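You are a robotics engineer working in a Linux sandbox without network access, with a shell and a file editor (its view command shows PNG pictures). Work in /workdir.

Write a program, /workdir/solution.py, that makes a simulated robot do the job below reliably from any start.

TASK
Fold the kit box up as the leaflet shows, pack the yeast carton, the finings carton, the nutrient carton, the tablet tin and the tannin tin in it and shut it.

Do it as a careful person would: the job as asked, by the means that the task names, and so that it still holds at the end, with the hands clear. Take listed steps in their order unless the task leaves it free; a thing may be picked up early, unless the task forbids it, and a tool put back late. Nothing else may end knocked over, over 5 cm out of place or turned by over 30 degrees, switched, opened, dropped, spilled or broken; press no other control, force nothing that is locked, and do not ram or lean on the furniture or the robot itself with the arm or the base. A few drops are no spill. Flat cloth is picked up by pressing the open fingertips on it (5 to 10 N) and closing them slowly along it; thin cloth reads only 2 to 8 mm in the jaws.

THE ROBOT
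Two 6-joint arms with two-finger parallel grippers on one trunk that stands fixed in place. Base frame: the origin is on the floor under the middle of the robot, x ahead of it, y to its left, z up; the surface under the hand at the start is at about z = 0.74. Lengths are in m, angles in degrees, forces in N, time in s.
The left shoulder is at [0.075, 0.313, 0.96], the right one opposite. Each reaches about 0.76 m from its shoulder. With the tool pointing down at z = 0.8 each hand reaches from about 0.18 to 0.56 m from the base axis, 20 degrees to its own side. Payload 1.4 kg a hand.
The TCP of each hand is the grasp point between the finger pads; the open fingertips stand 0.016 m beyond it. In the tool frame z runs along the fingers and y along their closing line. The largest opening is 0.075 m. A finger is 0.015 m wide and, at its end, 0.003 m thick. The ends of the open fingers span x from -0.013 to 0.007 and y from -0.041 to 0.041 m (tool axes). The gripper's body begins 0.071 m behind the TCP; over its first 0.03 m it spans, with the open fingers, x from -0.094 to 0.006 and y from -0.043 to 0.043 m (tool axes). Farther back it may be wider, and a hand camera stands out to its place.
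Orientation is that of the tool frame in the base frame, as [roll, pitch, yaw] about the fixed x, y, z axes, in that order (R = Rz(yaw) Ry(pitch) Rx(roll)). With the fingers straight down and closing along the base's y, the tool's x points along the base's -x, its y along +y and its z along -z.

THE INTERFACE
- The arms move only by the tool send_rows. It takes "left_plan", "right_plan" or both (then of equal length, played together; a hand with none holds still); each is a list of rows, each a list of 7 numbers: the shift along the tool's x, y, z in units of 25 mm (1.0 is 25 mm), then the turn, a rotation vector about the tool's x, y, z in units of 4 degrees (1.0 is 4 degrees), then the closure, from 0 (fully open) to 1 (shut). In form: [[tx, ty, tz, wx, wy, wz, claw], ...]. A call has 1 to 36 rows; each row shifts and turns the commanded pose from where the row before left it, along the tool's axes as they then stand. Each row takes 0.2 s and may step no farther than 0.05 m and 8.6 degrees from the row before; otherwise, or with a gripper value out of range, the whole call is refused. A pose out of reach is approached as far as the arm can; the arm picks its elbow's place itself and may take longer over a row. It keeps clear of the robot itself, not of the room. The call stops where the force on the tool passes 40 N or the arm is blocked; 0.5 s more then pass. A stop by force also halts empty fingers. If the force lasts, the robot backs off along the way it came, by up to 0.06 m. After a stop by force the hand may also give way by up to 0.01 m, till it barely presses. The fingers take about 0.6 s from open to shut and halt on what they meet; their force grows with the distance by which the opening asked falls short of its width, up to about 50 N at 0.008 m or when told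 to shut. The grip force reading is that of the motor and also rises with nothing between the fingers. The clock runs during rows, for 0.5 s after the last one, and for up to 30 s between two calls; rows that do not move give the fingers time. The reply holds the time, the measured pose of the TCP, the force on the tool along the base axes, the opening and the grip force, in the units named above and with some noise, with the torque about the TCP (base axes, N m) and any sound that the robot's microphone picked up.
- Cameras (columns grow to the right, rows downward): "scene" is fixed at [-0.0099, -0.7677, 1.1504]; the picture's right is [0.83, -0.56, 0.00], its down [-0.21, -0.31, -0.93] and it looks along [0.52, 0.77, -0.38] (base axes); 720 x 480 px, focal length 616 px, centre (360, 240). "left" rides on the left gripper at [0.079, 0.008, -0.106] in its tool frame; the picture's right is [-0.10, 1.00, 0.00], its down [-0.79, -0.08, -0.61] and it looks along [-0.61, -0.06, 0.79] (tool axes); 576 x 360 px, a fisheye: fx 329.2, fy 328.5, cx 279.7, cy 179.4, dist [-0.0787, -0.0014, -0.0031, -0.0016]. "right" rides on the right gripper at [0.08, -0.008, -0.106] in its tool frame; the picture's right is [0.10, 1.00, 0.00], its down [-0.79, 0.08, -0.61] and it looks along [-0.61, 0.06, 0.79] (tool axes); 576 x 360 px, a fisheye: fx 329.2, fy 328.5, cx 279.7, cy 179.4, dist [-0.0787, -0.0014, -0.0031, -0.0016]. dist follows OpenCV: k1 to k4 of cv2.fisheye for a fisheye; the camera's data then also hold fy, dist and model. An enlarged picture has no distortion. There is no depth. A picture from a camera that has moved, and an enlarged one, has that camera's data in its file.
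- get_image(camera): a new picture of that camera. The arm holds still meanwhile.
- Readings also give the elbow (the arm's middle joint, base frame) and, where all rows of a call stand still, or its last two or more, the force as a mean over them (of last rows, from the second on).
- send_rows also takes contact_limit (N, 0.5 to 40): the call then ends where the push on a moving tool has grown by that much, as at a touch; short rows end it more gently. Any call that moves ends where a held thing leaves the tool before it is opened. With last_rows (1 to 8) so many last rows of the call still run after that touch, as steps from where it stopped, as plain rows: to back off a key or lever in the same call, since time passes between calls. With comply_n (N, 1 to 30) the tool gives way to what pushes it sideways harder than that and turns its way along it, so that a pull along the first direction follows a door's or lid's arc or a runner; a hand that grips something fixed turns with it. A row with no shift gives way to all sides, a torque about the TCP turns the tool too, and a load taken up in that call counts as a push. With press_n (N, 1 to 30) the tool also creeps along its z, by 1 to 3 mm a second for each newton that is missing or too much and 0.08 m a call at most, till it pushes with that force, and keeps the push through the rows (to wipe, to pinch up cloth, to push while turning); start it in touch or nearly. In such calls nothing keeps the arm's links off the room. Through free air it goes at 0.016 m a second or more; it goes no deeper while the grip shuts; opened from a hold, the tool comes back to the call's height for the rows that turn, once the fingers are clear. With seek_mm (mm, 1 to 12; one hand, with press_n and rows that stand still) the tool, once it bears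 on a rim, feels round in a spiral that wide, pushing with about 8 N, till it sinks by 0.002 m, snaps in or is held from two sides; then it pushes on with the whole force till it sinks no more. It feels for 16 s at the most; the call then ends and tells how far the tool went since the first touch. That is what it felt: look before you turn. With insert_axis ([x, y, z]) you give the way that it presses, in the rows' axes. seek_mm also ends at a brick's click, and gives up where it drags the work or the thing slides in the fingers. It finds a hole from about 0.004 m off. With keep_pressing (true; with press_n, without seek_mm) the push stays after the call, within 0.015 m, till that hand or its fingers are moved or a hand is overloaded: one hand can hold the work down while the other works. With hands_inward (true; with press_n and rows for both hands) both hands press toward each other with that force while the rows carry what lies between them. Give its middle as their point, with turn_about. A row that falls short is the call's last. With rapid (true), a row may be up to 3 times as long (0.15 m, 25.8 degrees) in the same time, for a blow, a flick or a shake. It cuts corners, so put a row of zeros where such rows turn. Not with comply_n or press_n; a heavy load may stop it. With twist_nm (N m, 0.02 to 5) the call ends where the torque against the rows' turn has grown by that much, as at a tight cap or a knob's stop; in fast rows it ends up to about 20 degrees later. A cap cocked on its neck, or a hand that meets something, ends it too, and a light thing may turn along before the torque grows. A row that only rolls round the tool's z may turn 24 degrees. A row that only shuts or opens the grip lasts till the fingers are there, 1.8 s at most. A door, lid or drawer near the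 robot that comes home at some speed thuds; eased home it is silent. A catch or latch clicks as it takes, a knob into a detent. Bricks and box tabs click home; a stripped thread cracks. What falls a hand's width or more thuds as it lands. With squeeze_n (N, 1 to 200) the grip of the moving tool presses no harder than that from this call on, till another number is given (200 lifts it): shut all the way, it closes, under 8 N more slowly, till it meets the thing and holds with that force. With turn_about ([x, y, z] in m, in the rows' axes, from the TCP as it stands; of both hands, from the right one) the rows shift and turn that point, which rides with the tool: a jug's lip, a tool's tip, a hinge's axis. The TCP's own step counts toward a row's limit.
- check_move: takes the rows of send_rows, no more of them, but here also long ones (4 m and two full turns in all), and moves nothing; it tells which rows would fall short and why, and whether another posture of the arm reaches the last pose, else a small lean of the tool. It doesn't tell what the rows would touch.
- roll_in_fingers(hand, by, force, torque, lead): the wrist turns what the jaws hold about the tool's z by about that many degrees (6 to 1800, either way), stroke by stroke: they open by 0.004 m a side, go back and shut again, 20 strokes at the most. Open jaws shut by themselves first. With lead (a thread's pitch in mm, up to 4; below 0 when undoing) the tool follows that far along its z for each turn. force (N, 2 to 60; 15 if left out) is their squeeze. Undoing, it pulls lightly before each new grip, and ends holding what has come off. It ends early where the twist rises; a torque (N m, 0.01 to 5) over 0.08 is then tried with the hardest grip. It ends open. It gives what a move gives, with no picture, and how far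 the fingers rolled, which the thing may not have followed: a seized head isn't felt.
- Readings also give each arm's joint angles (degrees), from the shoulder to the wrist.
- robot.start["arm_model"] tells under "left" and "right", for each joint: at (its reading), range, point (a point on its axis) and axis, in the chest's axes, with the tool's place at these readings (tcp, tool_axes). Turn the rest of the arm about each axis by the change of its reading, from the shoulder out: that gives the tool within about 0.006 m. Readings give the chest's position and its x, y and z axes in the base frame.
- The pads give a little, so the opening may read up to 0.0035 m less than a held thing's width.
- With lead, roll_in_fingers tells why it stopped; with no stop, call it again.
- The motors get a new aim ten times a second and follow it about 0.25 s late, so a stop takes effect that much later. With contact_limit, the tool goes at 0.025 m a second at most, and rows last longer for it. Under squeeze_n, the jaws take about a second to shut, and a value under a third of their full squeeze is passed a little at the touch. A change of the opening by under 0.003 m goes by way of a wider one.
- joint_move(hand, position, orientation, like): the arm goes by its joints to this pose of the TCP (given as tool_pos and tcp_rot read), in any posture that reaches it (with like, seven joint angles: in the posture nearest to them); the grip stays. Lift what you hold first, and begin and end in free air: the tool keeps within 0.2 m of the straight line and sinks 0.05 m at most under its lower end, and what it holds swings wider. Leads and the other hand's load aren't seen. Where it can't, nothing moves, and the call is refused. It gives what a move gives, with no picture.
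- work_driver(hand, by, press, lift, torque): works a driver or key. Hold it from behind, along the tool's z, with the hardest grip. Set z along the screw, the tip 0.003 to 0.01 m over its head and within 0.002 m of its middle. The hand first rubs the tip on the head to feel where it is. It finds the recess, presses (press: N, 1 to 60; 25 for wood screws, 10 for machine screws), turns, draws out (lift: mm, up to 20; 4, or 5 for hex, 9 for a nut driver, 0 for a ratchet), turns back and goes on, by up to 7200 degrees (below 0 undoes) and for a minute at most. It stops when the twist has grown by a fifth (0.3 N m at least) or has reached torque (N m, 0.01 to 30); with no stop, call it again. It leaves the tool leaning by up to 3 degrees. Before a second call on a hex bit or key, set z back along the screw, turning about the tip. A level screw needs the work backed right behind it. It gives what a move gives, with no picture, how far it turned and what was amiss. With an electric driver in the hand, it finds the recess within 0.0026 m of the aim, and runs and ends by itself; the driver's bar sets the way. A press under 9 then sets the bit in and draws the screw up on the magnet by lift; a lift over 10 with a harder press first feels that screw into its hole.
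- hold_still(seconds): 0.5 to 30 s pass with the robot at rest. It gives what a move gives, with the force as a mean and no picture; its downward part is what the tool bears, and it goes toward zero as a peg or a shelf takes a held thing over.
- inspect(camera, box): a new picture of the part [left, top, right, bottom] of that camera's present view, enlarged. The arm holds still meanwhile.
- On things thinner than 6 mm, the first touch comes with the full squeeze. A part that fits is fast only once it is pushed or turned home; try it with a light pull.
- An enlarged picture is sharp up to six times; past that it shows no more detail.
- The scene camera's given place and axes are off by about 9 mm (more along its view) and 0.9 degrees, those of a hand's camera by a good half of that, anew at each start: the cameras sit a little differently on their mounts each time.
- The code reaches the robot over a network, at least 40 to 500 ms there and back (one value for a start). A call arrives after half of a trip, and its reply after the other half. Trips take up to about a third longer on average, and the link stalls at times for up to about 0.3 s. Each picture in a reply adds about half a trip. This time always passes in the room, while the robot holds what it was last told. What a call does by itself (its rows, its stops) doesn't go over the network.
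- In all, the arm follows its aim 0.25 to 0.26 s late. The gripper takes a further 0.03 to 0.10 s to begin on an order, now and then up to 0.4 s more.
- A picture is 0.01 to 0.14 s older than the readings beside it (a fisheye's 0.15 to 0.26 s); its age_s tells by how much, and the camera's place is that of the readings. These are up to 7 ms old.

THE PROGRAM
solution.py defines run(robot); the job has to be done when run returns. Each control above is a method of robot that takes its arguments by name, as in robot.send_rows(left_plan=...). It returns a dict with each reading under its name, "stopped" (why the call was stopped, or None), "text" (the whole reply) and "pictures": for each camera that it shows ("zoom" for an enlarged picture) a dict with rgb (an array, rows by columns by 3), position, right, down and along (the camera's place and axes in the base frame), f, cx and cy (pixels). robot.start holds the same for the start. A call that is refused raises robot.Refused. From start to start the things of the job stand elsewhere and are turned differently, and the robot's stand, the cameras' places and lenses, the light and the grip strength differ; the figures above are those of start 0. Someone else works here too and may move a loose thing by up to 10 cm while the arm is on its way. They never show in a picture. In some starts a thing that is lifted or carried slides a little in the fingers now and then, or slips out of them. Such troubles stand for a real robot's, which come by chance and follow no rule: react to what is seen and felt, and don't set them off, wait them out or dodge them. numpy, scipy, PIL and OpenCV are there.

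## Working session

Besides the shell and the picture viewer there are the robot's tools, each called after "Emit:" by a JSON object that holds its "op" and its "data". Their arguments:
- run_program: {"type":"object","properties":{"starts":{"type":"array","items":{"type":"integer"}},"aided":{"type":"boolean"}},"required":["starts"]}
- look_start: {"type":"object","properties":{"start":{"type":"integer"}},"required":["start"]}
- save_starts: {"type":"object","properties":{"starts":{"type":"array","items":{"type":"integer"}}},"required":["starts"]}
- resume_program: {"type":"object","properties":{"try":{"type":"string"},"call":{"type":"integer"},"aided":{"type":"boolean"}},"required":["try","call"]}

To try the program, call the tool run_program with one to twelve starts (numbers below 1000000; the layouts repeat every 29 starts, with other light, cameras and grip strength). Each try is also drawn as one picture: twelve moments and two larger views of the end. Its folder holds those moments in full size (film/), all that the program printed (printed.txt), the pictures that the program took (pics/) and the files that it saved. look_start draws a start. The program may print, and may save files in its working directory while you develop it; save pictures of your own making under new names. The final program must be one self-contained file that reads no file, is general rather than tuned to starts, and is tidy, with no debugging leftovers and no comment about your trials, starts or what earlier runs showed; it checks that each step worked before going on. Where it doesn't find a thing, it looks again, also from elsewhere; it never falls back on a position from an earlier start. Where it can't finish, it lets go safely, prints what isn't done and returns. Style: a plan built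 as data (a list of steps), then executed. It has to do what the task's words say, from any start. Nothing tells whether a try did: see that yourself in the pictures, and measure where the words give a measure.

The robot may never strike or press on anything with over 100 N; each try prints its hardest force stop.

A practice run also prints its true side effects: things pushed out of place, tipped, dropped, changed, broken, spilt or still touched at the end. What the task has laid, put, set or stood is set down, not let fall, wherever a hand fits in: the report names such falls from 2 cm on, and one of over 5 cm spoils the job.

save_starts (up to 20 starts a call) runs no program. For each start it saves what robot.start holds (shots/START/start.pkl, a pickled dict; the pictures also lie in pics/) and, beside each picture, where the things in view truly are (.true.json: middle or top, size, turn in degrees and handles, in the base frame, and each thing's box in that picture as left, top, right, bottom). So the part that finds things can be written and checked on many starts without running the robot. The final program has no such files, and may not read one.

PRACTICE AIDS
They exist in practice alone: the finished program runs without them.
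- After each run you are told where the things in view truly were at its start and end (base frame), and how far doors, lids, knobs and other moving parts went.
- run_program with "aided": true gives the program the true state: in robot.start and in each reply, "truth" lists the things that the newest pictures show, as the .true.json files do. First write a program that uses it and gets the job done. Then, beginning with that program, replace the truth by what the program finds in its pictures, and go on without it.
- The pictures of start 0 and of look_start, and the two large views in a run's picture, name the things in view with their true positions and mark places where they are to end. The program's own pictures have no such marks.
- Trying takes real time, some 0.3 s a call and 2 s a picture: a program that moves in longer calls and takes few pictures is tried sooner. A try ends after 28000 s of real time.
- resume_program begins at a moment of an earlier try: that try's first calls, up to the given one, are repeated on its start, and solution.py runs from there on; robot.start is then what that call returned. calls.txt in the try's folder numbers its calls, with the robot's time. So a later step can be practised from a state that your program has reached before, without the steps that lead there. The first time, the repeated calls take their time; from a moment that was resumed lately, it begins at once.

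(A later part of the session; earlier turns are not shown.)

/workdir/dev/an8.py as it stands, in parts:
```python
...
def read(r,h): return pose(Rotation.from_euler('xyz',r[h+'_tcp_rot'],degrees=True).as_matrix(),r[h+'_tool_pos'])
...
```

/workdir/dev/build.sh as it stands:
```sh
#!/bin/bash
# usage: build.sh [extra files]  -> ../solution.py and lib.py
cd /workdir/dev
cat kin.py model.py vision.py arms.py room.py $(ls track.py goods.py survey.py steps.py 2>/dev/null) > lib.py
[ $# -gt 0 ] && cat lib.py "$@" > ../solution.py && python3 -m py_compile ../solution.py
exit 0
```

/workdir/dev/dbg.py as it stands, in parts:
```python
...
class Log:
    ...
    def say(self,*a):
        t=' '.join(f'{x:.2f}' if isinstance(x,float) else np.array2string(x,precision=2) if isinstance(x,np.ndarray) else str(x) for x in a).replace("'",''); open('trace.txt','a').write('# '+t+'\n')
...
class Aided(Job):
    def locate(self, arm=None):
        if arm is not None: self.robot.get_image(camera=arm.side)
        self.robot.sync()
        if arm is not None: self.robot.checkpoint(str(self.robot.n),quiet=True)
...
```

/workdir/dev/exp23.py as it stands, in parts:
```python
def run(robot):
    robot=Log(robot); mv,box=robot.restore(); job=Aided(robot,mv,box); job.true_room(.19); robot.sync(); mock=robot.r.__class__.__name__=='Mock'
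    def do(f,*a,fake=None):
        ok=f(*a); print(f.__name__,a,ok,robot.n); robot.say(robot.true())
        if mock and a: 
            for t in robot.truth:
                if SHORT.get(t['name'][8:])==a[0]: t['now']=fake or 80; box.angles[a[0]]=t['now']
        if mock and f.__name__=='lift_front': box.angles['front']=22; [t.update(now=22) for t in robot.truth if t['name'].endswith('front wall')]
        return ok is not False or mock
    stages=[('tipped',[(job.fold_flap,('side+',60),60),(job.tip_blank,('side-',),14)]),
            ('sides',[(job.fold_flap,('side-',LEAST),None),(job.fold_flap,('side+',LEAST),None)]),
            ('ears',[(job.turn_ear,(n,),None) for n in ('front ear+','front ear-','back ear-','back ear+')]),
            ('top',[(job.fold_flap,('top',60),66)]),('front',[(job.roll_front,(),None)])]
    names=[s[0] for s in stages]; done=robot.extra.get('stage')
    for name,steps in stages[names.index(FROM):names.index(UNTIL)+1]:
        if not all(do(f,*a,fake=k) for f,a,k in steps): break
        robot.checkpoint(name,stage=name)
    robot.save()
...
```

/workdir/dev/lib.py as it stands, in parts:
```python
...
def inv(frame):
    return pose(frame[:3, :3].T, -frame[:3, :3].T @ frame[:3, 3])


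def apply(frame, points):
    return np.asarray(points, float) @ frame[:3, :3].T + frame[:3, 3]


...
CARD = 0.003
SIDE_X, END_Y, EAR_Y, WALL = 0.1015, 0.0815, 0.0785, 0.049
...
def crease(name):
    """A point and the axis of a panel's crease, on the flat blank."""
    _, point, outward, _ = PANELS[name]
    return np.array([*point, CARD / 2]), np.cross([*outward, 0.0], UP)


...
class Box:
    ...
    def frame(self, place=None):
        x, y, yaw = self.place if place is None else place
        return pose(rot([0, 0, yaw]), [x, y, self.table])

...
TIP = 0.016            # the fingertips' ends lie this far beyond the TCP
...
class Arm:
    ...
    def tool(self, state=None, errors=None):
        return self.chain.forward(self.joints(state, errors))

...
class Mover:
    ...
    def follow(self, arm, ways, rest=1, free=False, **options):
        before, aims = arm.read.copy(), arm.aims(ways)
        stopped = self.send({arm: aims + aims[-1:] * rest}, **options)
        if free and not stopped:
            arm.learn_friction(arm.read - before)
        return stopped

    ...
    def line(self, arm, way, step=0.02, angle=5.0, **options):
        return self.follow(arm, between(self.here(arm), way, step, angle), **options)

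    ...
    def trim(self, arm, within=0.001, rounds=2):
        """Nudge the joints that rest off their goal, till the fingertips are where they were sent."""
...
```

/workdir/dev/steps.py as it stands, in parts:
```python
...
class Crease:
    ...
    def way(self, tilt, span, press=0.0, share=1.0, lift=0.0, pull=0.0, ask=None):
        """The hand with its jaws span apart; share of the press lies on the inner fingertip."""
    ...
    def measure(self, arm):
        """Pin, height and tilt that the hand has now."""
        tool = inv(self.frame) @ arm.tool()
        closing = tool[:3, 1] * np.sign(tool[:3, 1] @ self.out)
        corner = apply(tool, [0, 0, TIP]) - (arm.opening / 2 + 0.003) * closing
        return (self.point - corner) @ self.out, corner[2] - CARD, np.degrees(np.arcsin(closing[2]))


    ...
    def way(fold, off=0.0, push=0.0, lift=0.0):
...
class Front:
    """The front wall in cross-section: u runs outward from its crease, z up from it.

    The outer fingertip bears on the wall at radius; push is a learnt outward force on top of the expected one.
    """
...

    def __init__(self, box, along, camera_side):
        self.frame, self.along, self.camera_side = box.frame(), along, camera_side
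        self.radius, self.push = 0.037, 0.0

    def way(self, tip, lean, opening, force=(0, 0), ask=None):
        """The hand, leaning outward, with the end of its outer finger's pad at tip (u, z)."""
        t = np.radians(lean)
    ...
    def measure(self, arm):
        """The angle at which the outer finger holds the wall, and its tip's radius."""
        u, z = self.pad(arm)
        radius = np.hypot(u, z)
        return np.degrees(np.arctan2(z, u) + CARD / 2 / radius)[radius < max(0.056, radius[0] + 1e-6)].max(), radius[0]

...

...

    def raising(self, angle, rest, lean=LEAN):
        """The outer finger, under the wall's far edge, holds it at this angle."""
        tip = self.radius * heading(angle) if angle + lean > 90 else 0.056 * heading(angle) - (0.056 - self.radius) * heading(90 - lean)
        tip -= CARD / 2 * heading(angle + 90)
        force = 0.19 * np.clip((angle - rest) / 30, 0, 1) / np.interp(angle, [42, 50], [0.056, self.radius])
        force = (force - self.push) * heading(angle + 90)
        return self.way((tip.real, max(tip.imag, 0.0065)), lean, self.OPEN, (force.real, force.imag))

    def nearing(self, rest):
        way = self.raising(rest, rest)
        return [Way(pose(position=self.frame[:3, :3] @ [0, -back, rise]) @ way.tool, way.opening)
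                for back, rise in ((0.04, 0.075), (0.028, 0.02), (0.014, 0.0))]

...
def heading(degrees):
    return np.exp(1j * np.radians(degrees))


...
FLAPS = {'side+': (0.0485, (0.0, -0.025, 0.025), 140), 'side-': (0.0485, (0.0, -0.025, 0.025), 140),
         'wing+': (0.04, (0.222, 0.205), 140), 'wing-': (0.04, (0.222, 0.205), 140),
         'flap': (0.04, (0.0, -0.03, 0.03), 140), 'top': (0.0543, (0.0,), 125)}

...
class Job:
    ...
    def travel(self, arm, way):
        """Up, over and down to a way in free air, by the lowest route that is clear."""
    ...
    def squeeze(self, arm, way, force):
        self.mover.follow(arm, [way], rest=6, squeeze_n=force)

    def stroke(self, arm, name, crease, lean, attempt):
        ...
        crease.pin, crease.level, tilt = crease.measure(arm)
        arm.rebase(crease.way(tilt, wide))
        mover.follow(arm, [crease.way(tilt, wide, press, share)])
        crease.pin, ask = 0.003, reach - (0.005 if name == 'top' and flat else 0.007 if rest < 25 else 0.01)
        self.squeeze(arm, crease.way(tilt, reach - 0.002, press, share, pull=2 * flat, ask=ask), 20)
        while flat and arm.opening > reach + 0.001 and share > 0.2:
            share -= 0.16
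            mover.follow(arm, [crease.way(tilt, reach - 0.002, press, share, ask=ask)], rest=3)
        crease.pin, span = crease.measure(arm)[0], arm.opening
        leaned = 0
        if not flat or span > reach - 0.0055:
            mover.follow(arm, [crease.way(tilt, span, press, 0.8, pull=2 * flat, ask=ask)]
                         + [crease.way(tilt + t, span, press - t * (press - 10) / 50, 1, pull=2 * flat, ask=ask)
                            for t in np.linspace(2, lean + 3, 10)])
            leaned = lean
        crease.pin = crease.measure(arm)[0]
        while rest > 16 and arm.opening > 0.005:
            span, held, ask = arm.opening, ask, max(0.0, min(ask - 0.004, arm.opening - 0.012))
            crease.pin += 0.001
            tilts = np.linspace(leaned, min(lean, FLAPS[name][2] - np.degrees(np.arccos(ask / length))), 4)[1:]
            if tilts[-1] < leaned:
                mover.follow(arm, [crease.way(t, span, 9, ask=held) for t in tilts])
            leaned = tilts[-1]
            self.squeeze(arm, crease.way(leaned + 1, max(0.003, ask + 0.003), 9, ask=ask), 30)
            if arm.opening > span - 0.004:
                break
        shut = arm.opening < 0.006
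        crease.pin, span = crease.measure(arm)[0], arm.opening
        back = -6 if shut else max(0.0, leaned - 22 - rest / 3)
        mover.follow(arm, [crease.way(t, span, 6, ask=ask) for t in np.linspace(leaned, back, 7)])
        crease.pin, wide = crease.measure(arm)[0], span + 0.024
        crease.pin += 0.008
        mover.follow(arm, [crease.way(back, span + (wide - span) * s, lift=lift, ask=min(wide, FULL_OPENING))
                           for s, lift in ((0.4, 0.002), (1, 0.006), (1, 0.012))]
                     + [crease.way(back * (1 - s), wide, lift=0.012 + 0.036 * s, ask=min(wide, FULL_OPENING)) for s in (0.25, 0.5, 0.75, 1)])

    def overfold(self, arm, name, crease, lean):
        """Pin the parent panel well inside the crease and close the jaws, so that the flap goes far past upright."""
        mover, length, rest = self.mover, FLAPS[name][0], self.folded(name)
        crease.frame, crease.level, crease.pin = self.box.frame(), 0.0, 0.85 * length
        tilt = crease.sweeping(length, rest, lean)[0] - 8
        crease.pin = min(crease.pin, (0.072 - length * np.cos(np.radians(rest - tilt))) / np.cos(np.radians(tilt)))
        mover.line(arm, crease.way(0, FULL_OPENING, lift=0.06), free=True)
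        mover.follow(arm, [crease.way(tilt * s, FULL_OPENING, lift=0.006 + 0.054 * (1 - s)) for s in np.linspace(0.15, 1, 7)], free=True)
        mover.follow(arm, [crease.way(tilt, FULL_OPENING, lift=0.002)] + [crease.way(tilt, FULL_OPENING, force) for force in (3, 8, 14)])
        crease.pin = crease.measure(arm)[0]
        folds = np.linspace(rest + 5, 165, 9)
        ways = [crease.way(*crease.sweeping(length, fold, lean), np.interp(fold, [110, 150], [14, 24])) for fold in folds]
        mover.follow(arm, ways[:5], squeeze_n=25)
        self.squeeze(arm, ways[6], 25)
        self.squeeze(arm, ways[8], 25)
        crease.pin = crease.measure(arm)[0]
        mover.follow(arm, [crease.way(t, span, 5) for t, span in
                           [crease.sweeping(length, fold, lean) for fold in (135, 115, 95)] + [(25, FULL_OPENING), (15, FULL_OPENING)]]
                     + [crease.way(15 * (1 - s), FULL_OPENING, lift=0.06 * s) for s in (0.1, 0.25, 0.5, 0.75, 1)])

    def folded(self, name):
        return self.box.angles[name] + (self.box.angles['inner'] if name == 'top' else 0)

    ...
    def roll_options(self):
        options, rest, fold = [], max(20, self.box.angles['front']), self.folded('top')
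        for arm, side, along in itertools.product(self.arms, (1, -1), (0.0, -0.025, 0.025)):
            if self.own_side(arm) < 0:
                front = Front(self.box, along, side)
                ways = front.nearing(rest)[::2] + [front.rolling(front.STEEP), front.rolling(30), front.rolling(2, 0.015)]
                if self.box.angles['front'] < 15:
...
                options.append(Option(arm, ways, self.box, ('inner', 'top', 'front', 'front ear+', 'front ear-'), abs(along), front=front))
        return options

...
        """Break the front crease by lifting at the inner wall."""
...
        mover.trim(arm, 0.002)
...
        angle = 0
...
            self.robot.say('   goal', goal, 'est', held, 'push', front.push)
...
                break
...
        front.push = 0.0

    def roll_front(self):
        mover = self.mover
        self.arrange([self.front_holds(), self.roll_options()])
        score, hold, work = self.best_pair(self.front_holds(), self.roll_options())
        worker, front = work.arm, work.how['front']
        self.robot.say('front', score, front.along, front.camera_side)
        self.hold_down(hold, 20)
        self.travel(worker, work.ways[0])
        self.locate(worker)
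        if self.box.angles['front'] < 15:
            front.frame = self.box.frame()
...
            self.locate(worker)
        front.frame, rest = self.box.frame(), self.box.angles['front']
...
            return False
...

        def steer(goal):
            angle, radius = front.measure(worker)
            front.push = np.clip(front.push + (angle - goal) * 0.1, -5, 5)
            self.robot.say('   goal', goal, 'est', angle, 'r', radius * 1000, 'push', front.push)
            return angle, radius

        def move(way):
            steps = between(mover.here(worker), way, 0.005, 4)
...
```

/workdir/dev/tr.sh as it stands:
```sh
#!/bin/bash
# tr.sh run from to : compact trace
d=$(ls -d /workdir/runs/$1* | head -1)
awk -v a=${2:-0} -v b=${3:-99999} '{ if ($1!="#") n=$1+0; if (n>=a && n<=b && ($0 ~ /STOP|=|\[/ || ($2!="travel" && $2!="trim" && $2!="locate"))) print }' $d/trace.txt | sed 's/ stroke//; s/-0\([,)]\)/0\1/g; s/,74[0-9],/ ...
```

```bash
cd /workdir/dev; python3 - <<'E'
s=open('steps.py').read()
a=s.index("    def prising(self"); b=s.index("    def raising(self")
s=s[:a]+'''    def lifting(self, angle, fold, opening=0.0, back=0.0):
        """The jaws, on the inner wall that stands at this fold, have lifted the front wall by this angle."""
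        slope = fold + 0.6 * angle
        tip = (WALL + 0.0065 * heading(fold / 2)) * heading(angle) + (self.GRIP + back - 1j * opening / 2) * heading(slope)
        force = (7 * min(1, angle / 12) - self.push) * heading(angle + 90)
        return self.way((tip.real, tip.imag), 90 - slope, opening, (force.real, force.imag))

    def lifted(self, arm):
        """The angle to which the jaws have lifted the front wall."""
        hinge = apply(inv(self.frame) @ arm.tool(), [0, 0, TIP + self.GRIP + 0.003])
        return np.degrees(np.arctan2(hinge[2] - CARD / 2, -END_Y - hinge[1]))

'''+s[b:]
s=s.replace("LEAN, STEEP, OPEN, STRADDLE = 45, 58, 0.066, 0.031","LEAN, STEEP, OPEN, STRADDLE, GRIP = 45, 58, 0.066, 0.031, 0.016")
s=s.replace("ways = [front.prising(0, fold, off=(0.035, 0.07)), front.prising(0, fold, off=(0.03, 0))] + ways[1:]","ways = [front.lifting(0, fold, 0.036, 0.05), front.lifting(0, fold), front.lifting(45, fold)] + ways")
a=s.index("    def prise_front(self"); b=s.index("    def roll_front(self")
s=s[:a]+'''    def lift_front(self, arm, front):
        """Break the front crease by lifting at the inner wall."""
        mover, fold = self.mover, self.folded('top')
        mover.line(arm, front.lifting(0, fold, 0.036), 0.01, free=True)
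        mover.trim(arm, 0.002)
        self.squeeze(arm, front.lifting(0, fold), 25)
        angle = 0
        for goal in (18, 34, 50, 50):
            mover.follow(arm, [front.lifting(a, fold) for a in np.linspace(angle, goal, 5)[1:]])
            angle, held = goal, front.lifted(arm)
            front.push = np.clip(front.push + (held - goal) * 0.12, -5, 5)
            self.robot.say('   goal', goal, 'est', held, 'push', front.push)
            if held > 47:
                break
        for angle in (44, 37, 30, 24):
            front.push = 7 * (50 - angle) / 26
            ways = [front.lifting(angle, fold)]
            mover.follow(arm, ways, rest=0)
        mover.follow(arm, [front.lifting(24, fold + 5, 0.036)], rest=4)
        mover.line(arm, front.lifting(24, fold + 5, 0.036, 0.055), free=True)
        front.push = 0.0

'''+s[b:]
s=s.replace("""            self.prise_front(worker, front)
            self.locate(worker)
        front.frame, rest = self.box.frame(), self.box.angles['front']
""","""            self.lift_front(worker, front)
            self.locate(worker)
        front.frame, rest = self.box.frame(), self.box.angles['front']
        if rest < 15:
            return False
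        self.travel(worker, front.nearing(rest)[0])
""")
open('steps.py','w').write(s)
E
./build.sh dbg.py state.py exp23.py; python3 mock.py runs/051_start12 362 2>&1 | tail -3
```

```text
roll_front () False 394
CHECKPOINT front call 394
mock calls 29
```

Emit:
{"op": "resume_program", "data": {"try": "051_start12", "call": 362, "aided": true}}

```text
start 12: the program ran to its end; ended at 936 s after 63 calls; force stops 0; side effects: none; picture: runs/053_start12/film.png
truly, at the start (base frame, m): kit box middle [0.392, -0.08, 0.741], turned 173.0 degrees; yeast carton middle [0.502, 0.306, 0.754], turned -12.0 degrees; kit box inside top [0.392, -0.082, 0.743], turned 173.0 degrees; finings carton middle [0.528, 0.227, 0.755], turned -12.0 degrees; nutrient carton middle [0.472, 0.165, 0.755], turned -12.0 degrees; tablet tin middle [0.594, 0.287, 0.755], turned -12.0 degrees; tannin tin middle [0.564, 0.146, 0.755], turned -12.0 degrees; kit box right side middle [0.267, -0.064, 0.741], turned to 0.0 degrees (shut 90.0, open 0.0); kit box right front ear middle [0.281, 0.042, 0.741], turned to -0.0 degrees (shut 90.0, open 0.0); kit box right back ear middle [0.254, -0.169, 0.741], turned to 0.0 degrees (shut 90.0, open 0.0); kit box front wall middle [0.406, 0.025, 0.741], turned to -0.0 degrees (shut 90.0, open 0.0); kit box wall top middle [0.409, 0.053, 0.741], turned to -0.0 degrees (shut 90.0, open 0.0); kit box inner wall middle [0.413, 0.08, 0.741], turned to -0.0 degrees (shut 90.0, open 0.0); kit box back wall middle [0.379, -0.186, 0.741], turned to -0.0 degrees (shut 90.0, open 0.0); kit box right lid wing middle [0.251, -0.274, 0.741], turned to 0.0 degrees (shut 90.0, open 0.0); kit box left side middle [0.518, -0.096, 0.741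], turned to 0.0 degrees (shut 90.0, open 0.0)
truly, at the end (base frame, m): kit box middle [0.373, -0.139, 0.741], turned -174.0 degrees; yeast carton middle [0.502, 0.306, 0.754], turned -12.0 degrees; kit box inside top [0.373, -0.141, 0.743], turned -174.0 degrees; finings carton middle [0.528, 0.227, 0.755], turned -12.0 degrees; nutrient carton middle [0.472, 0.165, 0.755], turned -12.0 degrees; tablet tin middle [0.594, 0.287, 0.755], turned -12.0 degrees; tannin tin middle [0.564, 0.146, 0.755], turned -12.0 degrees; kit box inner wall middle [0.363, -0.05, 0.796], turned to 68.3 degrees (shut 90.0, open 0.0); kit box wall top middle [0.361, -0.028, 0.783], turned to 36.6 degrees (shut 90.0, open 0.0); kit box right back ear middle [0.303, -0.236, 0.77], turned to 68.6 degrees (shut 90.0, open 0.0); kit box front wall middle [0.362, -0.043, 0.761], turned to 51.3 degrees (shut 90.0, open 0.0); kit box back wall middle [0.384, -0.245, 0.742], turned to 0.2 degrees (shut 90.0, open 0.0); kit box right front ear middle [0.287, -0.065, 0.77], turned to 80.4 degrees (shut 90.0, open 0.0); kit box right side middle [0.268, -0.151, 0.766], turned to 81.2 degrees (shut 90.0, open 0.0); kit box left front ear middle [0.441, -0.048, 0.771], turned to 79.0 degrees (shut 90.0, open 0.0); kit box left back ear middle [0.462, -0.216, 0.77], turned to 74.1 degrees (shut 90.0, open 0.0)
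truly, parts that move: kit box right side turns from 90 (shut) to 0 (open) degrees: 0 at the start, 0 to 88.1 on the way, 81.2 at the end; kit box right front ear turns from 90 (shut) to 0 (open) degrees: -0 at the start, -0 to 99.8 on the way, 80.4 at the end; kit box right back ear turns from 90 (shut) to 0 (open) degrees: 0 at the start, 0 to 68.7 on the way, 68.6 at the end; kit box front wall turns from 90 (shut) to 0 (open) degrees: -0 at the start, -0.1 to 91.4 on the way, 51.3 at the end; kit box wall top turns from 90 (shut) to 0 (open) degrees: -0 at the start, -0 to 64.3 on the way, 36.6 at the end; kit box inner wall turns from 90 (shut) to 0 (open) degrees: -0 at the start, -0 to 115.7 on the way, 68.3 at the end; kit box back wall turns from 90 (shut) to 0 (open) degrees: -0 at the start, -0.4 to 0.2 on the way, 0.2 at the end; kit box right lid wing turns from 90 (shut) to 0 (open) degrees: 0 at the start, 0 to 0.1 on the way, 0.1 at the end
roll_front () None 425
CHECKPOINT front call 425
```

```bash
cd /workdir/dev; ./tr.sh 053 374 9999 170
```

```text
# front 0.15 0.00 1
378 hold_down R(6,27,3) m(6,2,-2) z(-16,-25) F(1,1,24) o0.0 g0 box=372,-139,-174,0
379 hold_down R(4,27,4) m(4,2,-1) z(-16,-25) F(1,1,20) o0.0 g0
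382 lift_fron L(-1,-140,20) m(-1,1,0) z(0,18) F(2,-3,0) o35.9 g0
383 squeeze L(-2,-139,20) m(-2,2,0) z(0,18) F(1,-2,0) o2.5 g47
384 lift_fron L(-2,-128,45) m(-2,6,8) z(0,9) F(1,-4,-3) o2.4 g25 front=28 top=27 inner=26
#    goal 18 est 29.92 push 1.43
385 lift_fron L(-3,-118,55) m(-3,6,4) z(0,-1) F(1,-6,-4) o2.4 g26 front=41 fe-=68
#    goal 34 est 42.72 push 2.48
386 lift_fron L(-5,-104,62) m(-5,6,1) z(0,-11) F(3,-7,-3) o2.4 g25 side+=76 front=54 top=25 inner=23 fe-=74
#    goal 50 est 57.70 push 3.40
387 lift_fron L(-3,-111,57) m(-3,5,0) z(0,-8) F(-4,1,-2) o2.4 g26 front=47 inner=26 fe-=71
388 lift_fron L(-3,-118,53) m(-3,3,0) z(0,-4) F(-3,1,-1) o2.4 g25 front=39 inner=30
389 lift_fron L(-3,-126,45) m(-3,0,-2) z(0,0) F(-3,2,-1) o2.4 g26 front=30 inner=35
390 lift_fron L(-3,-132,39) m(-3,-1,-4) z(0,4) F(-4,2,-1) o2.4 g26 front=21 top=27 inner=38
391 lift_fron L(2,-127,41) m(1,2,-2) z(0,-1) F(2,-3,0) o36.3 g0
392 lift_fron L(-2,-122,95) m(-2,5,-3) z(0,-1) F(1,0,0) o36.3 g0
394 travel L(2,-126,120) m(1,1,-1) z(0,-2) F(0,0,-1) o36.3 g0 side-=71
397 roll_fron L(3,-127,47) m(2,-1,-4) z(1,45) F(0,-1,1) o66.1 g0
398 roll_fron L(0,-111,33) m(-1,1,2) z(0,45) F(2,-1,1) o66.1 g0
399 roll_fron L(0,-84,53) m(-1,0,2) z(0,45) F(0,-3,-3) o66.7 g2 front=47
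#    goal 48 est 48.98 r 37.63 push 0.10
400 roll_fron L(1,-79,60) m(0,0,2) z(0,50) F(-1,-2,-3) o66.8 g2 fe+=79 front=57 fe-=76
#    goal 62 est 62.80 r 38.08 push 0.18
401 roll_fron L(1,-75,67) m(0,0,3) z(0,55) F(0,-4,0) o66.7 g1 fe+=83 front=68 fe-=81
#    goal 74 est 74.40 r 39.42 push 0.22
402 roll_fron L(0,-69,70) m(-2,0,4) z(0,58) F(0,-7,1) o66.7 g2 fe+=87 front=81 fe-=89
#    goal 85 est 85.19 r 39.96 push 0.24
403 move L(1,-72,63) m(0,3,7) z(0,59) F(0,-3,2) o42.9 g0 fe+=89 front=84 fe-=93
#    goal 85 est 89.69 r 42.94 push 0.71
404 move L(1,-72,63) m(0,3,7) z(0,59) F(0,-3,2) o42.9 g0
#    goal 85 est 89.51 r 42.90 push 1.16
405 move L(-1,-71,54) m(-2,3,2) z(0,49) F(0,-3,-1) o39.9 g1 fe+=92 front=86 top=29 inner=40 fe-=97
#    goal 85 est 88.98 r 38.09 push 1.56
406 move L(-1,-68,53) m(-3,4,4) z(-1,39) F(2,-2,4) o38.0 g1 side+=77 fe+=97 front=89 top=30 inner=45 fe-=102
#    goal 85 est 90.79 r 39.53 push 2.14
407 move L(-2,-68,53) m(-3,4,3) z(-1,39) F(1,-3,4) o38.0 g0
#    goal 85 est 90.18 r 39.22 push 2.65
408 move L(-2,-67,52) m(-4,5,6) z(0,29) F(1,-1,6) o35.5 g2 fe+=100 front=91 inner=50 fe-=107
#    goal 85 est 91.54 r 41.81 push 3.31
409 move L(-2,-68,52) m(-3,4,6) z(-1,29) F(1,0,6) o35.5 g2 top=32
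#    goal 85 est 90.00 r 41.81 push 3.81
410 move L(-2,-70,50) m(-3,1,7) z(0,18) F(1,0,10) o33.3 g2 side+=81 fe+=94 front=87 top=37 inner=59 fe-=104
#    goal 85 est 86.15 r 43.85 push 3.92
411 move L(-4,-66,50) m(-6,5,10) z(-1,8) F(1,0,12) o31.3 g4 side+=83 fe+=100 front=91 inner=62 fe-=109
#    goal 85 est 91.66 r 46.31 push 4.59
412 move L(-5,-68,50) m(-6,3,10) z(-1,7) F(0,3,12) o31.1 g3 fe+=98 inner=63 fe-=108
#    goal 85 est 90.09 r 46.29 push 5.00
413 move L(-2,-85,3) m(-3,-16,-20) z(-1,1) F(1,3,4) o31.1 g2 side+=88 fe+=90 front=90 top=64 inner=111 fe-=90
#    goal 85 est 65.68 r 18.84 push 3.07
414 roll_fron get_image side-=88
415 squeeze L(0,-80,3) m(-1,-8,-17) z(-1,0) F(2,-2,4) o22.1 g0 inner=112
416 squeeze L(-2,-78,2) m(-3,-1,-18) z(-1,1) F(-1,5,4) o14.5 g2 inner=114
417 squeeze L(-1,-78,3) m(-2,1,-17) z(-1,0) F(2,-1,4) o8.4 g43 inner=116
418 roll_fron get_image
419 squeeze L(-2,-76,5) m(-3,3,-15) z(-1,0) F(1,-1,23) o8.4 g43
420 roll_fron L(-2,-76,3) m(-3,3,-2) z(-1,0) F(-1,2,6) o8.4 g43
421 roll_fron L(-1,-81,3) m(-2,-2,-1) z(-1,-1) F(-2,2,5) o26.3 g0 top=61 inner=114
422 roll_fron get_image
423 roll_fron L(0,-78,92) m(-1,1,1) z(-1,-1) F(1,-2,-1) o25.7 g0 side+=81 fe+=80 front=51 top=37 inner=68 side-=79 fe-=79
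424 let_up R(16,40,72) m(1,0,1) z(-16,-26) F(0,-1,-1) o0.0 g0
# {box: (373, -139, 741, -174.0, 0), side+: 81.2, front ear+: 80.4, back ear+: 68.6, front: 51.3, top: 36.6, inner: 68.3, side-: 79.4, wing-: 1.3, back ear-: 74.1, front 
```

```bash
cd /workdir/dev; python3 - <<'E'
s=open('steps.py').read()
a=s.index("        crease.pin, span = crease.measure(arm)[0], arm.opening\n        leaned = 0"); b=s.index("        shut = arm.opening < 0.006")
s=s[:a]+'''        leaned = 0
        if name == 'top' and rest > 27:
            leaned, ask = self.close_on(arm, name, crease, 0, 0, ask)
        crease.pin, span = crease.measure(arm)[0], arm.opening
        if not flat or span > reach - 0.0055:
            leaned = min(lean, FLAPS[name][2] - np.degrees(np.arccos(min(1, span / length))))
            mover.follow(arm, [crease.way(tilt, span, press, 0.8, pull=2 * flat, ask=ask)]
                         + [crease.way(tilt + t, span, press - t * (press - 10) / 50, 1, pull=2 * flat, ask=ask)
                            for t in np.linspace(2, leaned + 3, 10)])
        if name != 'top' and rest > 16:
            leaned, ask = self.close_on(arm, name, crease, leaned, lean, ask)
'''+s[b:]
s=s.replace('''    def overfold(self''','''    def close_on(self, arm, name, crease, leaned, lean, ask):
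        """Close the jaws step by step, so that the outer one sweeps the flap up; returns the hand's lean and the opening asked."""
        length, _, farthest = FLAPS[name]
        crease.pin = crease.measure(arm)[0]
        while arm.opening > 0.005:
            span, held, ask = arm.opening, ask, max(0.0, min(ask - 0.004, arm.opening - 0.012))
            crease.pin += 0.001
            tilts = np.linspace(leaned, min(lean, farthest - np.degrees(np.arccos(ask / length))), 4)[1:]
            if tilts[-1] < leaned:
                self.mover.follow(arm, [crease.way(t, span, 9, ask=held) for t in tilts])
            leaned = tilts[-1]
            self.squeeze(arm, crease.way(leaned + 1, max(0.003, ask + 0.003), 9, ask=ask), 30)
            if arm.opening > span - 0.004:
                break
        return leaned, ask

    def overfold(self''')
s=s.replace("'top': (0.0543, (0.0,), 125)}","'top': (0.0543, (0.0,), 115)}")
open('steps.py','w').write(s)
E
sed -i "s/FROM,UNTIL,LEAST=.*/FROM,UNTIL,LEAST='top','front',76/; s/('top',60),66/('top',52),66/" exp23.py
./ck.sh runs/051_start12 344; ./build.sh dbg.py state.py exp23.py; python3 mock.py runs/051_start12 344 2>&1 | tail -3
```

```text
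resume at call 344
roll_front () False 513
CHECKPOINT front call 513
mock calls 147
```

Emit:
{"op": "resume_program", "data": {"try": "051_start12", "call": 344, "aided": true}}

```text
start 12: the program ran to its end; ended at 943 s after 85 calls; force stops 0; side effects: kit box front is still touched; kit box inner is still touched; picture: runs/054_start12/film.png
truly, at the start (base frame, m): kit box middle [0.392, -0.08, 0.741], turned 173.0 degrees; yeast carton middle [0.502, 0.306, 0.754], turned -12.0 degrees; kit box inside top [0.392, -0.082, 0.743], turned 173.0 degrees; finings carton middle [0.528, 0.227, 0.755], turned -12.0 degrees; nutrient carton middle [0.472, 0.165, 0.755], turned -12.0 degrees; tablet tin middle [0.594, 0.287, 0.755], turned -12.0 degrees; tannin tin middle [0.564, 0.146, 0.755], turned -12.0 degrees; kit box right side middle [0.267, -0.064, 0.741], turned to 0.0 degrees (shut 90.0, open 0.0); kit box right front ear middle [0.281, 0.042, 0.741], turned to -0.0 degrees (shut 90.0, open 0.0); kit box right back ear middle [0.254, -0.169, 0.741], turned to 0.0 degrees (shut 90.0, open 0.0); kit box front wall middle [0.406, 0.025, 0.741], turned to -0.0 degrees (shut 90.0, open 0.0); kit box wall top middle [0.409, 0.053, 0.741], turned to -0.0 degrees (shut 90.0, open 0.0); kit box inner wall middle [0.413, 0.08, 0.741], turned to -0.0 degrees (shut 90.0, open 0.0); kit box back wall middle [0.379, -0.186, 0.741], turned to -0.0 degrees (shut 90.0, open 0.0); kit box right lid wing middle [0.251, -0.274, 0.741], turned to 0.0 degrees (shut 90.0, open 0.0); kit box left side middle [0.518, -0.096, 0.741], turned to 0.0 degrees (shut 90.0, open 0.0)
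truly, at the end (base frame, m): kit box middle [0.37, -0.142, 0.771], turned -172.0 degrees; yeast carton middle [0.502, 0.306, 0.754], turned -12.0 degrees; kit box inside top [0.37, -0.144, 0.772], turned -172.0 degrees; finings carton middle [0.528, 0.227, 0.755], turned -12.0 degrees; nutrient carton middle [0.472, 0.165, 0.755], turned -12.0 degrees; tablet tin middle [0.594, 0.287, 0.755], turned -12.0 degrees; tannin tin middle [0.564, 0.146, 0.755], turned -12.0 degrees; kit box inner wall middle [0.362, -0.085, 0.84], turned to 26.7 degrees (shut 90.0, open 0.0); kit box wall top middle [0.358, -0.059, 0.842], turned to 81.9 degrees (shut 90.0, open 0.0); kit box front wall middle [0.358, -0.06, 0.817], turned to 63.8 degrees (shut 90.0, open 0.0); kit box right front ear middle [0.288, -0.089, 0.817], turned to 97.9 degrees (shut 90.0, open 0.0); kit box left front ear middle [0.437, -0.073, 0.815], turned to 109.6 degrees (shut 90.0, open 0.0); kit box right back ear middle [0.307, -0.244, 0.772], turned to 68.6 degrees (shut 90.0, open 0.0); kit box back wall middle [0.385, -0.244, 0.746], turned to 9.2 degrees (shut 90.0, open 0.0); kit box right side middle [0.269, -0.163, 0.795], turned to 86.4 degrees (shut 90.0, open 0.0); kit box left back ear middle [0.46, -0.22, 0.774], turned to 73.9 degrees (shut 90.0, open 0.0)
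truly, parts that move: kit box right side turns from 90 (shut) to 0 (open) degrees: 0 at the start, 0 to 91.4 on the way, 86.4 at the end; kit box right front ear turns from 90 (shut) to 0 (open) degrees: -0 at the start, -0 to 134.4 on the way, 97.9 at the end; kit box right back ear turns from 90 (shut) to 0 (open) degrees: 0 at the start, 0 to 68.8 on the way, 68.6 at the end; kit box front wall turns from 90 (shut) to 0 (open) degrees: -0 at the start, -0.2 to 81.3 on the way, 63.8 at the end; kit box wall top turns from 90 (shut) to 0 (open) degrees: -0 at the start, -0.2 to 99.7 on the way, 81.9 at the end; kit box inner wall turns from 90 (shut) to 0 (open) degrees: -0 at the start, -1.4 to 26.8 on the way, 26.7 at the end; kit box back wall turns from 90 (shut) to 0 (open) degrees: -0 at the start, -0.1 to 9.2 on the way, 9.2 at the end; kit box right lid wing turns from 90 (shut) to 0 (open) degrees: 0 at the start, 0 to 0.1 on the way, 0.1 at the end
fold_flap ('top', 52) True 370
CHECKPOINT top call 370
roll_front () None 429
CHECKPOINT front call 429
```

```bash
cd /workdir/dev; ./tr.sh 054 0 9999 150 | grep -v "leave_wal\|take_wall"
```

```text
# top right 49 [0.11] [   0.  -130.5    0. ] [1. 0. 0.]
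345 travel R(4,-153,44) m(4,1,-6) z(1,1) F(-2,-1,0) o59.8 g0 box=417,-236,-172,0 side+=78 fe+=76 be+=69 top=21 side-=80 be-=74 fe-=63
348 R(1,-158,7) m(1,2,-1) z(0,3) F(2,1,0) o69.8 g0
350 R(-2,-161,2) m(-2,-2,1) z(-1,2) F(-2,1,17) o69.7 g0
351 R(-2,-161,2) m(-2,0,0) z(-1,2) F(-1,2,18) o69.6 g0
352 squeeze R(-2,-156,2) m(-2,-5,-1) z(-1,2) F(-1,-3,14) o47.7 g10 box=416,-233,-172,0
353 R(-2,-147,23) m(-2,0,-1) z(0,-50) F(0,-1,12) o44.9 g8 top=57 inner=16
354 R(-2,-156,14) m(-3,-1,1) z(-1,-20) F(2,1,7) o44.5 g7 top=34 inner=10
355 R(-3,-167,53) m(-3,-4,1) z(0,0) F(2,1,0) o68.5 g0 box=416,-235,-172,0 top=28 inner=3
357 R(1,-157,8) m(1,0,-1) z(0,3) F(0,0,1) o66.4 g0
359 R(-3,-160,3) m(-3,-2,1) z(-1,3) F(-1,1,15) o65.9 g0
360 R(-2,-160,3) m(-3,0,0) z(-1,3) F(0,3,18) o65.8 g0
361 squeeze R(-2,-153,2) m(-3,-5,-1) z(-1,3) F(-1,-3,14) o41.7 g10 box=416,-231,-172,0 inner=6
362 squeeze R(-2,-150,5) m(-3,-2,0) z(0,0) F(0,-2,10) o29.9 g8 top=40 inner=13
363 squeeze R(-1,-146,11) m(-3,-5,6) z(-1,-1) F(0,-2,13) o18.6 g10 top=49 inner=17
364 squeeze R(-2,-137,7) m(-4,-2,2) z(-1,-1) F(-1,-1,8) o8.0 g3 top=62 inner=21 STOP row 5 (right hand): the held thing left
365 squeeze L(10,-734,184) m(4,3,4) z(0,1) F(-1,0,0) o0.1 g34 R(-3,-135,5) m(-4,-1,1) z(-1,-1) F(0,-1,4) o7.0 g3 top=64
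366 squeeze R(-3,-133,5) m(-4,-4,1) z(-1,-1) F(1,-2,9) o2.8 g30 top=70
367 R(-4,-130,6) m(-5,2,0) z(-1,-27) F(0,0,14) o3.0 g28 top=100 inner=18
368 R(-4,-132,6) m(-4,-2,3) z(-1,5) F(1,1,7) o3.0 g28 top=72 inner=13
369 R(5,-144,43) m(0,2,-9) z(1,0) F(-2,-2,-1) o26.7 g0 box=419,-239,-173,0 top=53 inner=9
# {box: (419, -239, 741, -173.0, 0), side+: 77.7, front ear+: 76.0, back ear+: 68.7, front: 1.4, top: 52.9, inner: 9.4, side-: 79.5, wing-: 1.3, back 
# arrange [-0.14] [0.14] [-40.  90.   0.] 0.00
371 travel R(1,-145,81) m(0,2,-4) z(1,0) F(0,0,-1) o26.7 g0 box=418,-241,-172,0
376 squeeze R(105,-2,24) m(0,2,1) z(-12,1) F(0,0,-1) o2.6 g25
377 slide R(105,-1,26) m(3,1,0) z(-12,0) F(1,2,0) o2.6 g24 box=376,-152,-173,0
# front 0.14 0.00 1
384 hold_down R(2,26,4) m(2,1,-1) z(-16,-24) F(-1,0,19) o0.2 g45
387 lift_fron L(1,-144,20) m(1,0,1) z(0,29) F(2,-1,1) o36.2 g0
388 squeeze L(-2,-140,21) m(-2,4,3) z(0,30) F(1,-2,1) o2.2 g58 top=50 inner=11
389 lift_fron L(-1,-130,45) m(-2,8,9) z(0,20) F(1,-5,-4) o2.2 g25 front=28 top=39 inner=4
#    goal 18 est 31.71 push 1.65
390 lift_fron L(-2,-120,55) m(-2,8,5) z(0,11) F(1,-4,-5) o2.2 g25 front=41 top=36 fe-=68
#    goal 34 est 45.06 push 2.97
391 lift_fron L(-3,-109,61) m(-3,5,0) z(0,1) F(2,-5,-4) o2.2 g26 front=51 fe-=73
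#    goal 50 est 55.46 push 3.63
392 lift_fron L(-3,-114,57) m(-3,5,-1) z(0,3) F(-2,1,-3) o2.2 g25 front=46 top=37 fe-=71
393 lift_fron L(-2,-121,52) m(-2,4,0) z(0,8) F(-4,2,-2) o2.2 g25 front=38 top=39
394 lift_fron L(-3,-127,46) m(-3,3,-1) z(0,11) F(-2,2,-2) o2.2 g25 front=30 top=43 inner=6
395 lift_fron L(-3,-132,40) m(-3,2,-2) z(0,15) F(-1,3,-1) o2.2 g26 front=22 top=46
396 lift_fron L(-2,-129,44) m(-2,3,2) z(-1,10) F(2,-2,0) o36.2 g0
397 lift_fron L(-5,-139,99) m(-5,2,2) z(-1,10) F(0,0,-2) o36.2 g0 side-=71
401 roll_fron L(1,-125,51) m(1,1,1) z(0,45) F(0,0,0) o66.3 g0
402 roll_fron L(-2,-113,33) m(-2,-2,2) z(0,45) F(1,-1,1) o66.3 g0
403 roll_fron L(2,-83,52) m(1,1,1) z(0,45) F(0,-3,-4) o66.7 g1 front=46
#    goal 48 est 48.65 r 36.67 push 0.06
404 roll_fron L(2,-77,61) m(2,2,2) z(0,50) F(0,-3,-3) o66.8 g3 side+=76 fe+=80 front=61 fe-=78
#    goal 62 est 65.18 r 37.81 push 0.38
405 roll_fron L(3,-73,66) m(3,2,3) z(1,55) F(1,-5,0) o66.7 g2 fe+=84 front=71 fe-=82
#    goal 74 est 76.61 r 38.59 push 0.64
406 roll_fron L(1,-70,64) m(1,-2,-2) z(0,57) F(2,-5,0) o66.4 g1 fe+=85 front=76 fe-=84
#    goal 85 est 81.08 r 34.78 push 0.25
407 move L(3,-93,46) m(3,-16,-10) z(1,56) F(1,-13,5) o53.5 g40 box=376,-154,-173,0 fe+=77 front=34 top=80 inner=22 fe-=73
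#    goal 85 est 44.70 r 33.21 push -3.78
408 move L(2,-87,46) m(2,-11,-7) z(1,46) F(0,-12,2) o53.5 g40 fe+=80 front=45 fe-=83
#    goal 85 est 53.00 r 32.93 push -5.00
409 move L(2,-80,47) m(2,-5,-2) z(0,37) F(2,-11,4) o53.5 g40 fe+=93 front=54 fe-=97
#    goal 85 est 63.32 r 33.99 push -5.00
410 move L(1,-74,46) m(1,1,0) z(0,28) F(2,-8,4) o53.5 g40 side+=78 fe+=105 front=62 fe-=110
#    goal 85 est 71.06 r 34.14 push -5.00
411 move L(0,-66,44) m(-1,8,1) z(0,19) F(2,-7,6) o53.4 g39 side+=82 fe+=118 front=71 fe-=124
#    goal 85 est 80.65 r 34.28 push -5.00
412 move L(-1,-60,41) m(-2,15,1) z(0,10) F(2,-6,9) o53.3 g39 side+=89 fe+=132 front=80 inner=23 fe-=139
#    goal 85 est 90.38 r 34.84 push -4.46
413 move L(-1,-59,41) m(-2,15,1) z(0,9) F(1,-5,9) o53.3 g39
#    goal 85 est 90.80 r 34.84 push -3.88
414 move L(-1,-58,41) m(-2,14,18) z(-1,9) F(2,-7,15) o53.3 g39 fe+=134 fe-=141
#    goal 85 est 92.33 r 35.35 push -3.15
415 move L(-1,-59,41) m(-2,15,18) z(-1,8) F(4,-8,19) o53.3 g39 box=377,-156,-173,0 side+=91
#    goal 85 est 92.90 r 35.32 push -2.36
416 move L(-1,-59,41) m(-2,15,19) z(-1,8) F(2,-7,24) o53.3 g39
#    goal 85 est 93.31 r 35.93 push -1.53
417 move L(-1,-59,40) m(-2,15,18) z(-1,8) F(2,-7,28) o53.3 g38
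#    goal 85 est 93.49 r 35.10 push -0.68
418 roll_fron get_image
419 squeeze L(-1,-60,40) m(-2,17,3) z(0,6) F(1,-4,11) o53.4 g39
420 squeeze L(-2,-61,38) m(-4,20,2) z(0,7) F(-2,4,9) o53.3 g39 fe+=131 inner=25 fe-=140
421 squeeze L(-1,-61,39) m(-2,22,3) z(0,5) F(3,-6,10) o53.3 g38 top=78 inner=27
422 roll_fron get_image
423 squeeze L(0,-62,36) m(-2,22,0) z(0,4) F(2,-2,27) o53.7 g26
424 roll_fron L(-2,-61,37) m(-4,22,3) z(0,4) F(-2,2,6) o53.7 g26 fe+=130
425 roll_fron L(-2,-61,37) m(-4,22,3) z(0,4) F(-3,3,6) o53.7 g25
426 roll_fron get_image
427 roll_fron L(-4,-62,49) m(-3,20,-42) z(0,3) F(-1,3,-11) o53.7 g25 box=376,-155,-172,5 side+=88 fe+=119 front=75 back=5 fe-=130
428 let_up R(8,48,80) m(-1,-4,4) z(-17,-26) F(0,-1,-2) o0.2 g45 box=370,-142,771,-172,16 side+=86 fe+=98 front=64 top=82 back=9 fe-=110
# {box: (370, -142, 771, -172.0, 16), side+: 86.4, front ear+: 97.9, back ear+: 68.6, front: 63.8, top: 81.9, inner: 26.7, back: 9.2, side-: 71.3, win
```

```bash
cd /workdir/dev; cp steps.py steps_v4.py; grep -n "front'" steps_v3.py | head -20; ./tr.sh 044 0 9999 150 | head -20
```

```text
153:         'flap': (0.04, (0.0, -0.03, 0.03)), 'inner': (0.0478, (0.0,)), 'front': (0.057, (0.0,))}
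303:            if name == 'front':
309:            touch = (name, 'top', 'inner', 'front ear+', 'front ear-') if name in ('front', 'inner') else (name,)
325:        if name == 'front':
350:        while rest > 17 and name != 'front' and arm.opening > 0.005:
511:        options, rest = [], max(20, self.box.angles['front'])
516:                options.append(Option(arm, ways, self.box, ('inner', 'top', 'front', 'front ear+', 'front ear-'), abs(along), front=front))
523:        worker, front = work.arm, work.how['front']
524:        self.robot.say('front', score, front.along, front.camera_side)
528:        front.frame, rest = self.box.frame(), self.box.angles['front']
# {box: (443, -265, 742, -165.0, 0), side+: 78.1, front ear+: 77.0, back ear+: 68.7, front: 22.2, top: 1.5, inner: 75.3, side-: 74.7, wing-: 1.3, back
# {box: (443, -265, 742, -165.0, 0), side+: 78.1, front ear+: 77.0, back ear+: 68.7, front: 22.2, top: 1.5, inner: 75.3, side-: 74.7, wing-: 1.3, back
# {box: (443, -265, 742, -165.0, 0), side+: 78.1, front ear+: 77.0, back ear+: 68.7, front: 22.2, top: 1.5, inner: 75.3, side-: 74.7, wing-: 1.3, back
# {box: (443, -265, 742, -165.0, 0), side+: 78.1, front ear+: 77.0, back ear+: 68.7, front: 22.2, top: 1.5, inner: 75.3, side-: 74.7, wing-: 1.3, back
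# {box: (443, -265, 742, -165.0, 0), side+: 78.1, front ear+: 77.0, back ear+: 68.7, front: 22.2, top: 1.5, inner: 75.3, side-: 74.7, wing-: 1.3, back
# {box: (443, -265, 742, -165.0, 0), side+: 78.1, front ear+: 77.0, back ear+: 68.7, front: 22.2, top: 1.5, inner: 75.3, side-: 74.7, wing-: 1.3, back
# arrange [-0.36] [0.14] [-80.  90.   0.] -10.00
355 travel R(6,-120,119) m(6,-1,-1) z(1,1) F(0,1,-1) o74.3 g0 box=443,-265,-165,0 side+=78 fe+=77 be+=69 front=22 top=2 inner=75 side-=75 be-=74 fe-=7
358 take_wall R(105,1,24) m(-1,1,0) z(-12,0) F(0,0,1) o30.6 g0
359 squeeze R(105,-1,22) m(0,0,-1) z(-12,0) F(0,0,1) o2.3 g59 box=441,-266,-165,0
360 slide R(105,0,23) m(4,3,-3) z(-12,0) F(-1,0,0) o2.3 g20 box=359,-176,-174,0
362 leave_wal R(103,1,18) m(2,1,-5) z(-11,0) F(0,0,1) o30.5 g0
363 leave_wal R(113,1,73) m(0,0,1) z(-12,0) F(0,0,-1) o30.5 g0 box=360,-174,-175,0
# front 0.14 0.00 1
367 hold_down R(4,-13,4) m(3,2,-1) z(-23,-36) F(3,0,22) o0.4 g45
370 roll_fron L(0,-120,53) m(0,1,2) z(0,45) F(1,-2,1) o63.9 g0
371 roll_fron L(0,-111,30) m(0,0,0) z(0,45) F(2,-1,2) o63.9 g0
372 roll_fron L(1,-82,49) m(-1,4,-2) z(-1,46) F(1,-5,-5) o64.6 g2 front=48 side-=73 fe-=73
#    goal 48 est 49.28 r 33.01 lead -0.89
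373 roll_fron L(1,-71,56) m(-1,8,0) z(-1,47) F(1,-4,-6) o64.6 g2 side+=76 fe+=84 front=72 side-=72 fe-=83
```

```bash
cd /workdir/dev; sed -n 298,366p steps_v3.py
```

```text
    def flap_options(self, name):
        options = []
        for arm, along, side, lean in itertools.product(self.arms, FLAPS[name][1], (1, -1), (49, 42, 35)):
            c = Crease(self.box, name, along, side)
            ways = [c.way(0, 0.06, lift=0.045), c.way(-6, 0.06), c.way(lean + 2, 0.045), c.way(lean, 0.003)]
            if name == 'front':
                c.pin = -0.002
                ways = [c.way(0, FULL_OPENING, lift=0.06), c.way(-6, 0.06), c.way(lean + 2, 0.057)]
            elif self.folded(name) > 66:
                c.pin = 0.04
                ways[2:] = [c.way(lean + 2, 0.045), c.way(lean, 0.015)]
            touch = (name, 'top', 'inner', 'front ear+', 'front ear-') if name in ('front', 'inner') else (name,)
            options.append(Option(arm, ways, self.box, touch, (49 - lean) / 140 + abs(along - FLAPS[name][1][0]) / 3, crease=c, lean=lean))
        return options

    def squeeze(self, arm, way, force):
        """Close the jaws; card that yields ends the call early, so go on till they rest."""
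        for _ in range(3):
            if not self.mover.follow(arm, [way], rest=6, squeeze_n=force):
                return

    def stroke(self, arm, name, crease, lean, attempt):
        """Grip a flap between its edge and its crease, and lean the hand toward the parent panel."""
        mover, length, rest = self.mover, FLAPS[name][0], self.folded(name)
        flat, reach = rest < 20, length * np.cos(np.radians(rest))
        crease.frame, crease.level, crease.pin = self.box.frame(), 0.0, 0.009
        wide = reach + crease.pin + 0.008 + min(rest, 30) / 10000
        if name == 'front':
            crease.pin, wide = -0.002, FULL_OPENING
            mover.line(arm, crease.way(-2.8, wide, lift=0.03), free=True)
            crease.pin = 0.007
        mover.line(arm, crease.way(-2.8, wide, lift=0.007), 0.006, free=True)
        mover.trim(arm)
        mover.follow(arm, [crease.way(-2.8, wide, lift=0.003), crease.way(-2.8, wide, lift=0.001)]
                     + [crease.way(-2.8, wide, force, 0.4) for force in (3, 3, 6, 12)])
        press, share = (21, 0.45) if flat else (14, 0.7)
        crease.pin, crease.level, tilt = crease.measure(arm)
        arm.rebase(crease.way(tilt, wide))
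        mover.follow(arm, [crease.way(tilt, wide, press, share)])
        crease.pin, ask = 0.003, reach - 0.007 if rest < 25 else reach - 0.01
        self.squeeze(arm, crease.way(tilt, reach - 0.002, press, share, pull=2 * flat, ask=ask), 20)
        while flat and arm.opening > reach + 0.001 and share > 0.2:
            share -= 0.16
            mover.follow(arm, [crease.way(tilt, reach - 0.002, press, share, ask=ask)], rest=3)
        crease.pin, span = crease.measure(arm)[0], arm.opening
        leaned = 0
        if not flat or span > reach - 0.0055:
            mover.follow(arm, [crease.way(tilt, span, press, 0.8, pull=2 * flat, ask=ask)]
                         + [crease.way(tilt + t, span, press - t * (press - 10) / 50, 1, pull=2 * flat, ask=ask)
                            for t in np.linspace(2, lean + 3, 10)])
            leaned = lean
        crease.pin = crease.measure(arm)[0]
        while rest > 17 and name != 'front' and arm.opening > 0.005:
            span, ask = arm.opening, max(0.0, min(ask - 0.004, arm.opening - 0.012))
            crease.pin += 0.001
            self.squeeze(arm, crease.way(lean + 1, max(0.003, ask + 0.003), 9, ask=ask), 30)
            if arm.opening > span - 0.004:
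                break
        shut = arm.opening < 0.006
        crease.pin, span = crease.measure(arm)[0], arm.opening
        back = -6 if shut else max(0.0, leaned - 22 - rest / 3)
        mover.follow(arm, [crease.way(t, span, 6, ask=ask) for t in np.linspace(leaned, back, 7)])
        crease.pin, wide = crease.measure(arm)[0], span + 0.024
        crease.pin += 0.008
        mover.follow(arm, [crease.way(back, span + (wide - span) * s, lift=lift, ask=min(wide, FULL_OPENING))
                           for s, lift in ((0.4, 0.002), (1, 0.006), (1, 0.012))]
                     + [crease.way(back * (1 - s), wide, lift=0.012 + 0.036 * s, ask=min(wide, FULL_OPENING)) for s in (0.25, 0.5, 0.75, 1)])

    def overfold(self, arm, name, crease, lean):
```

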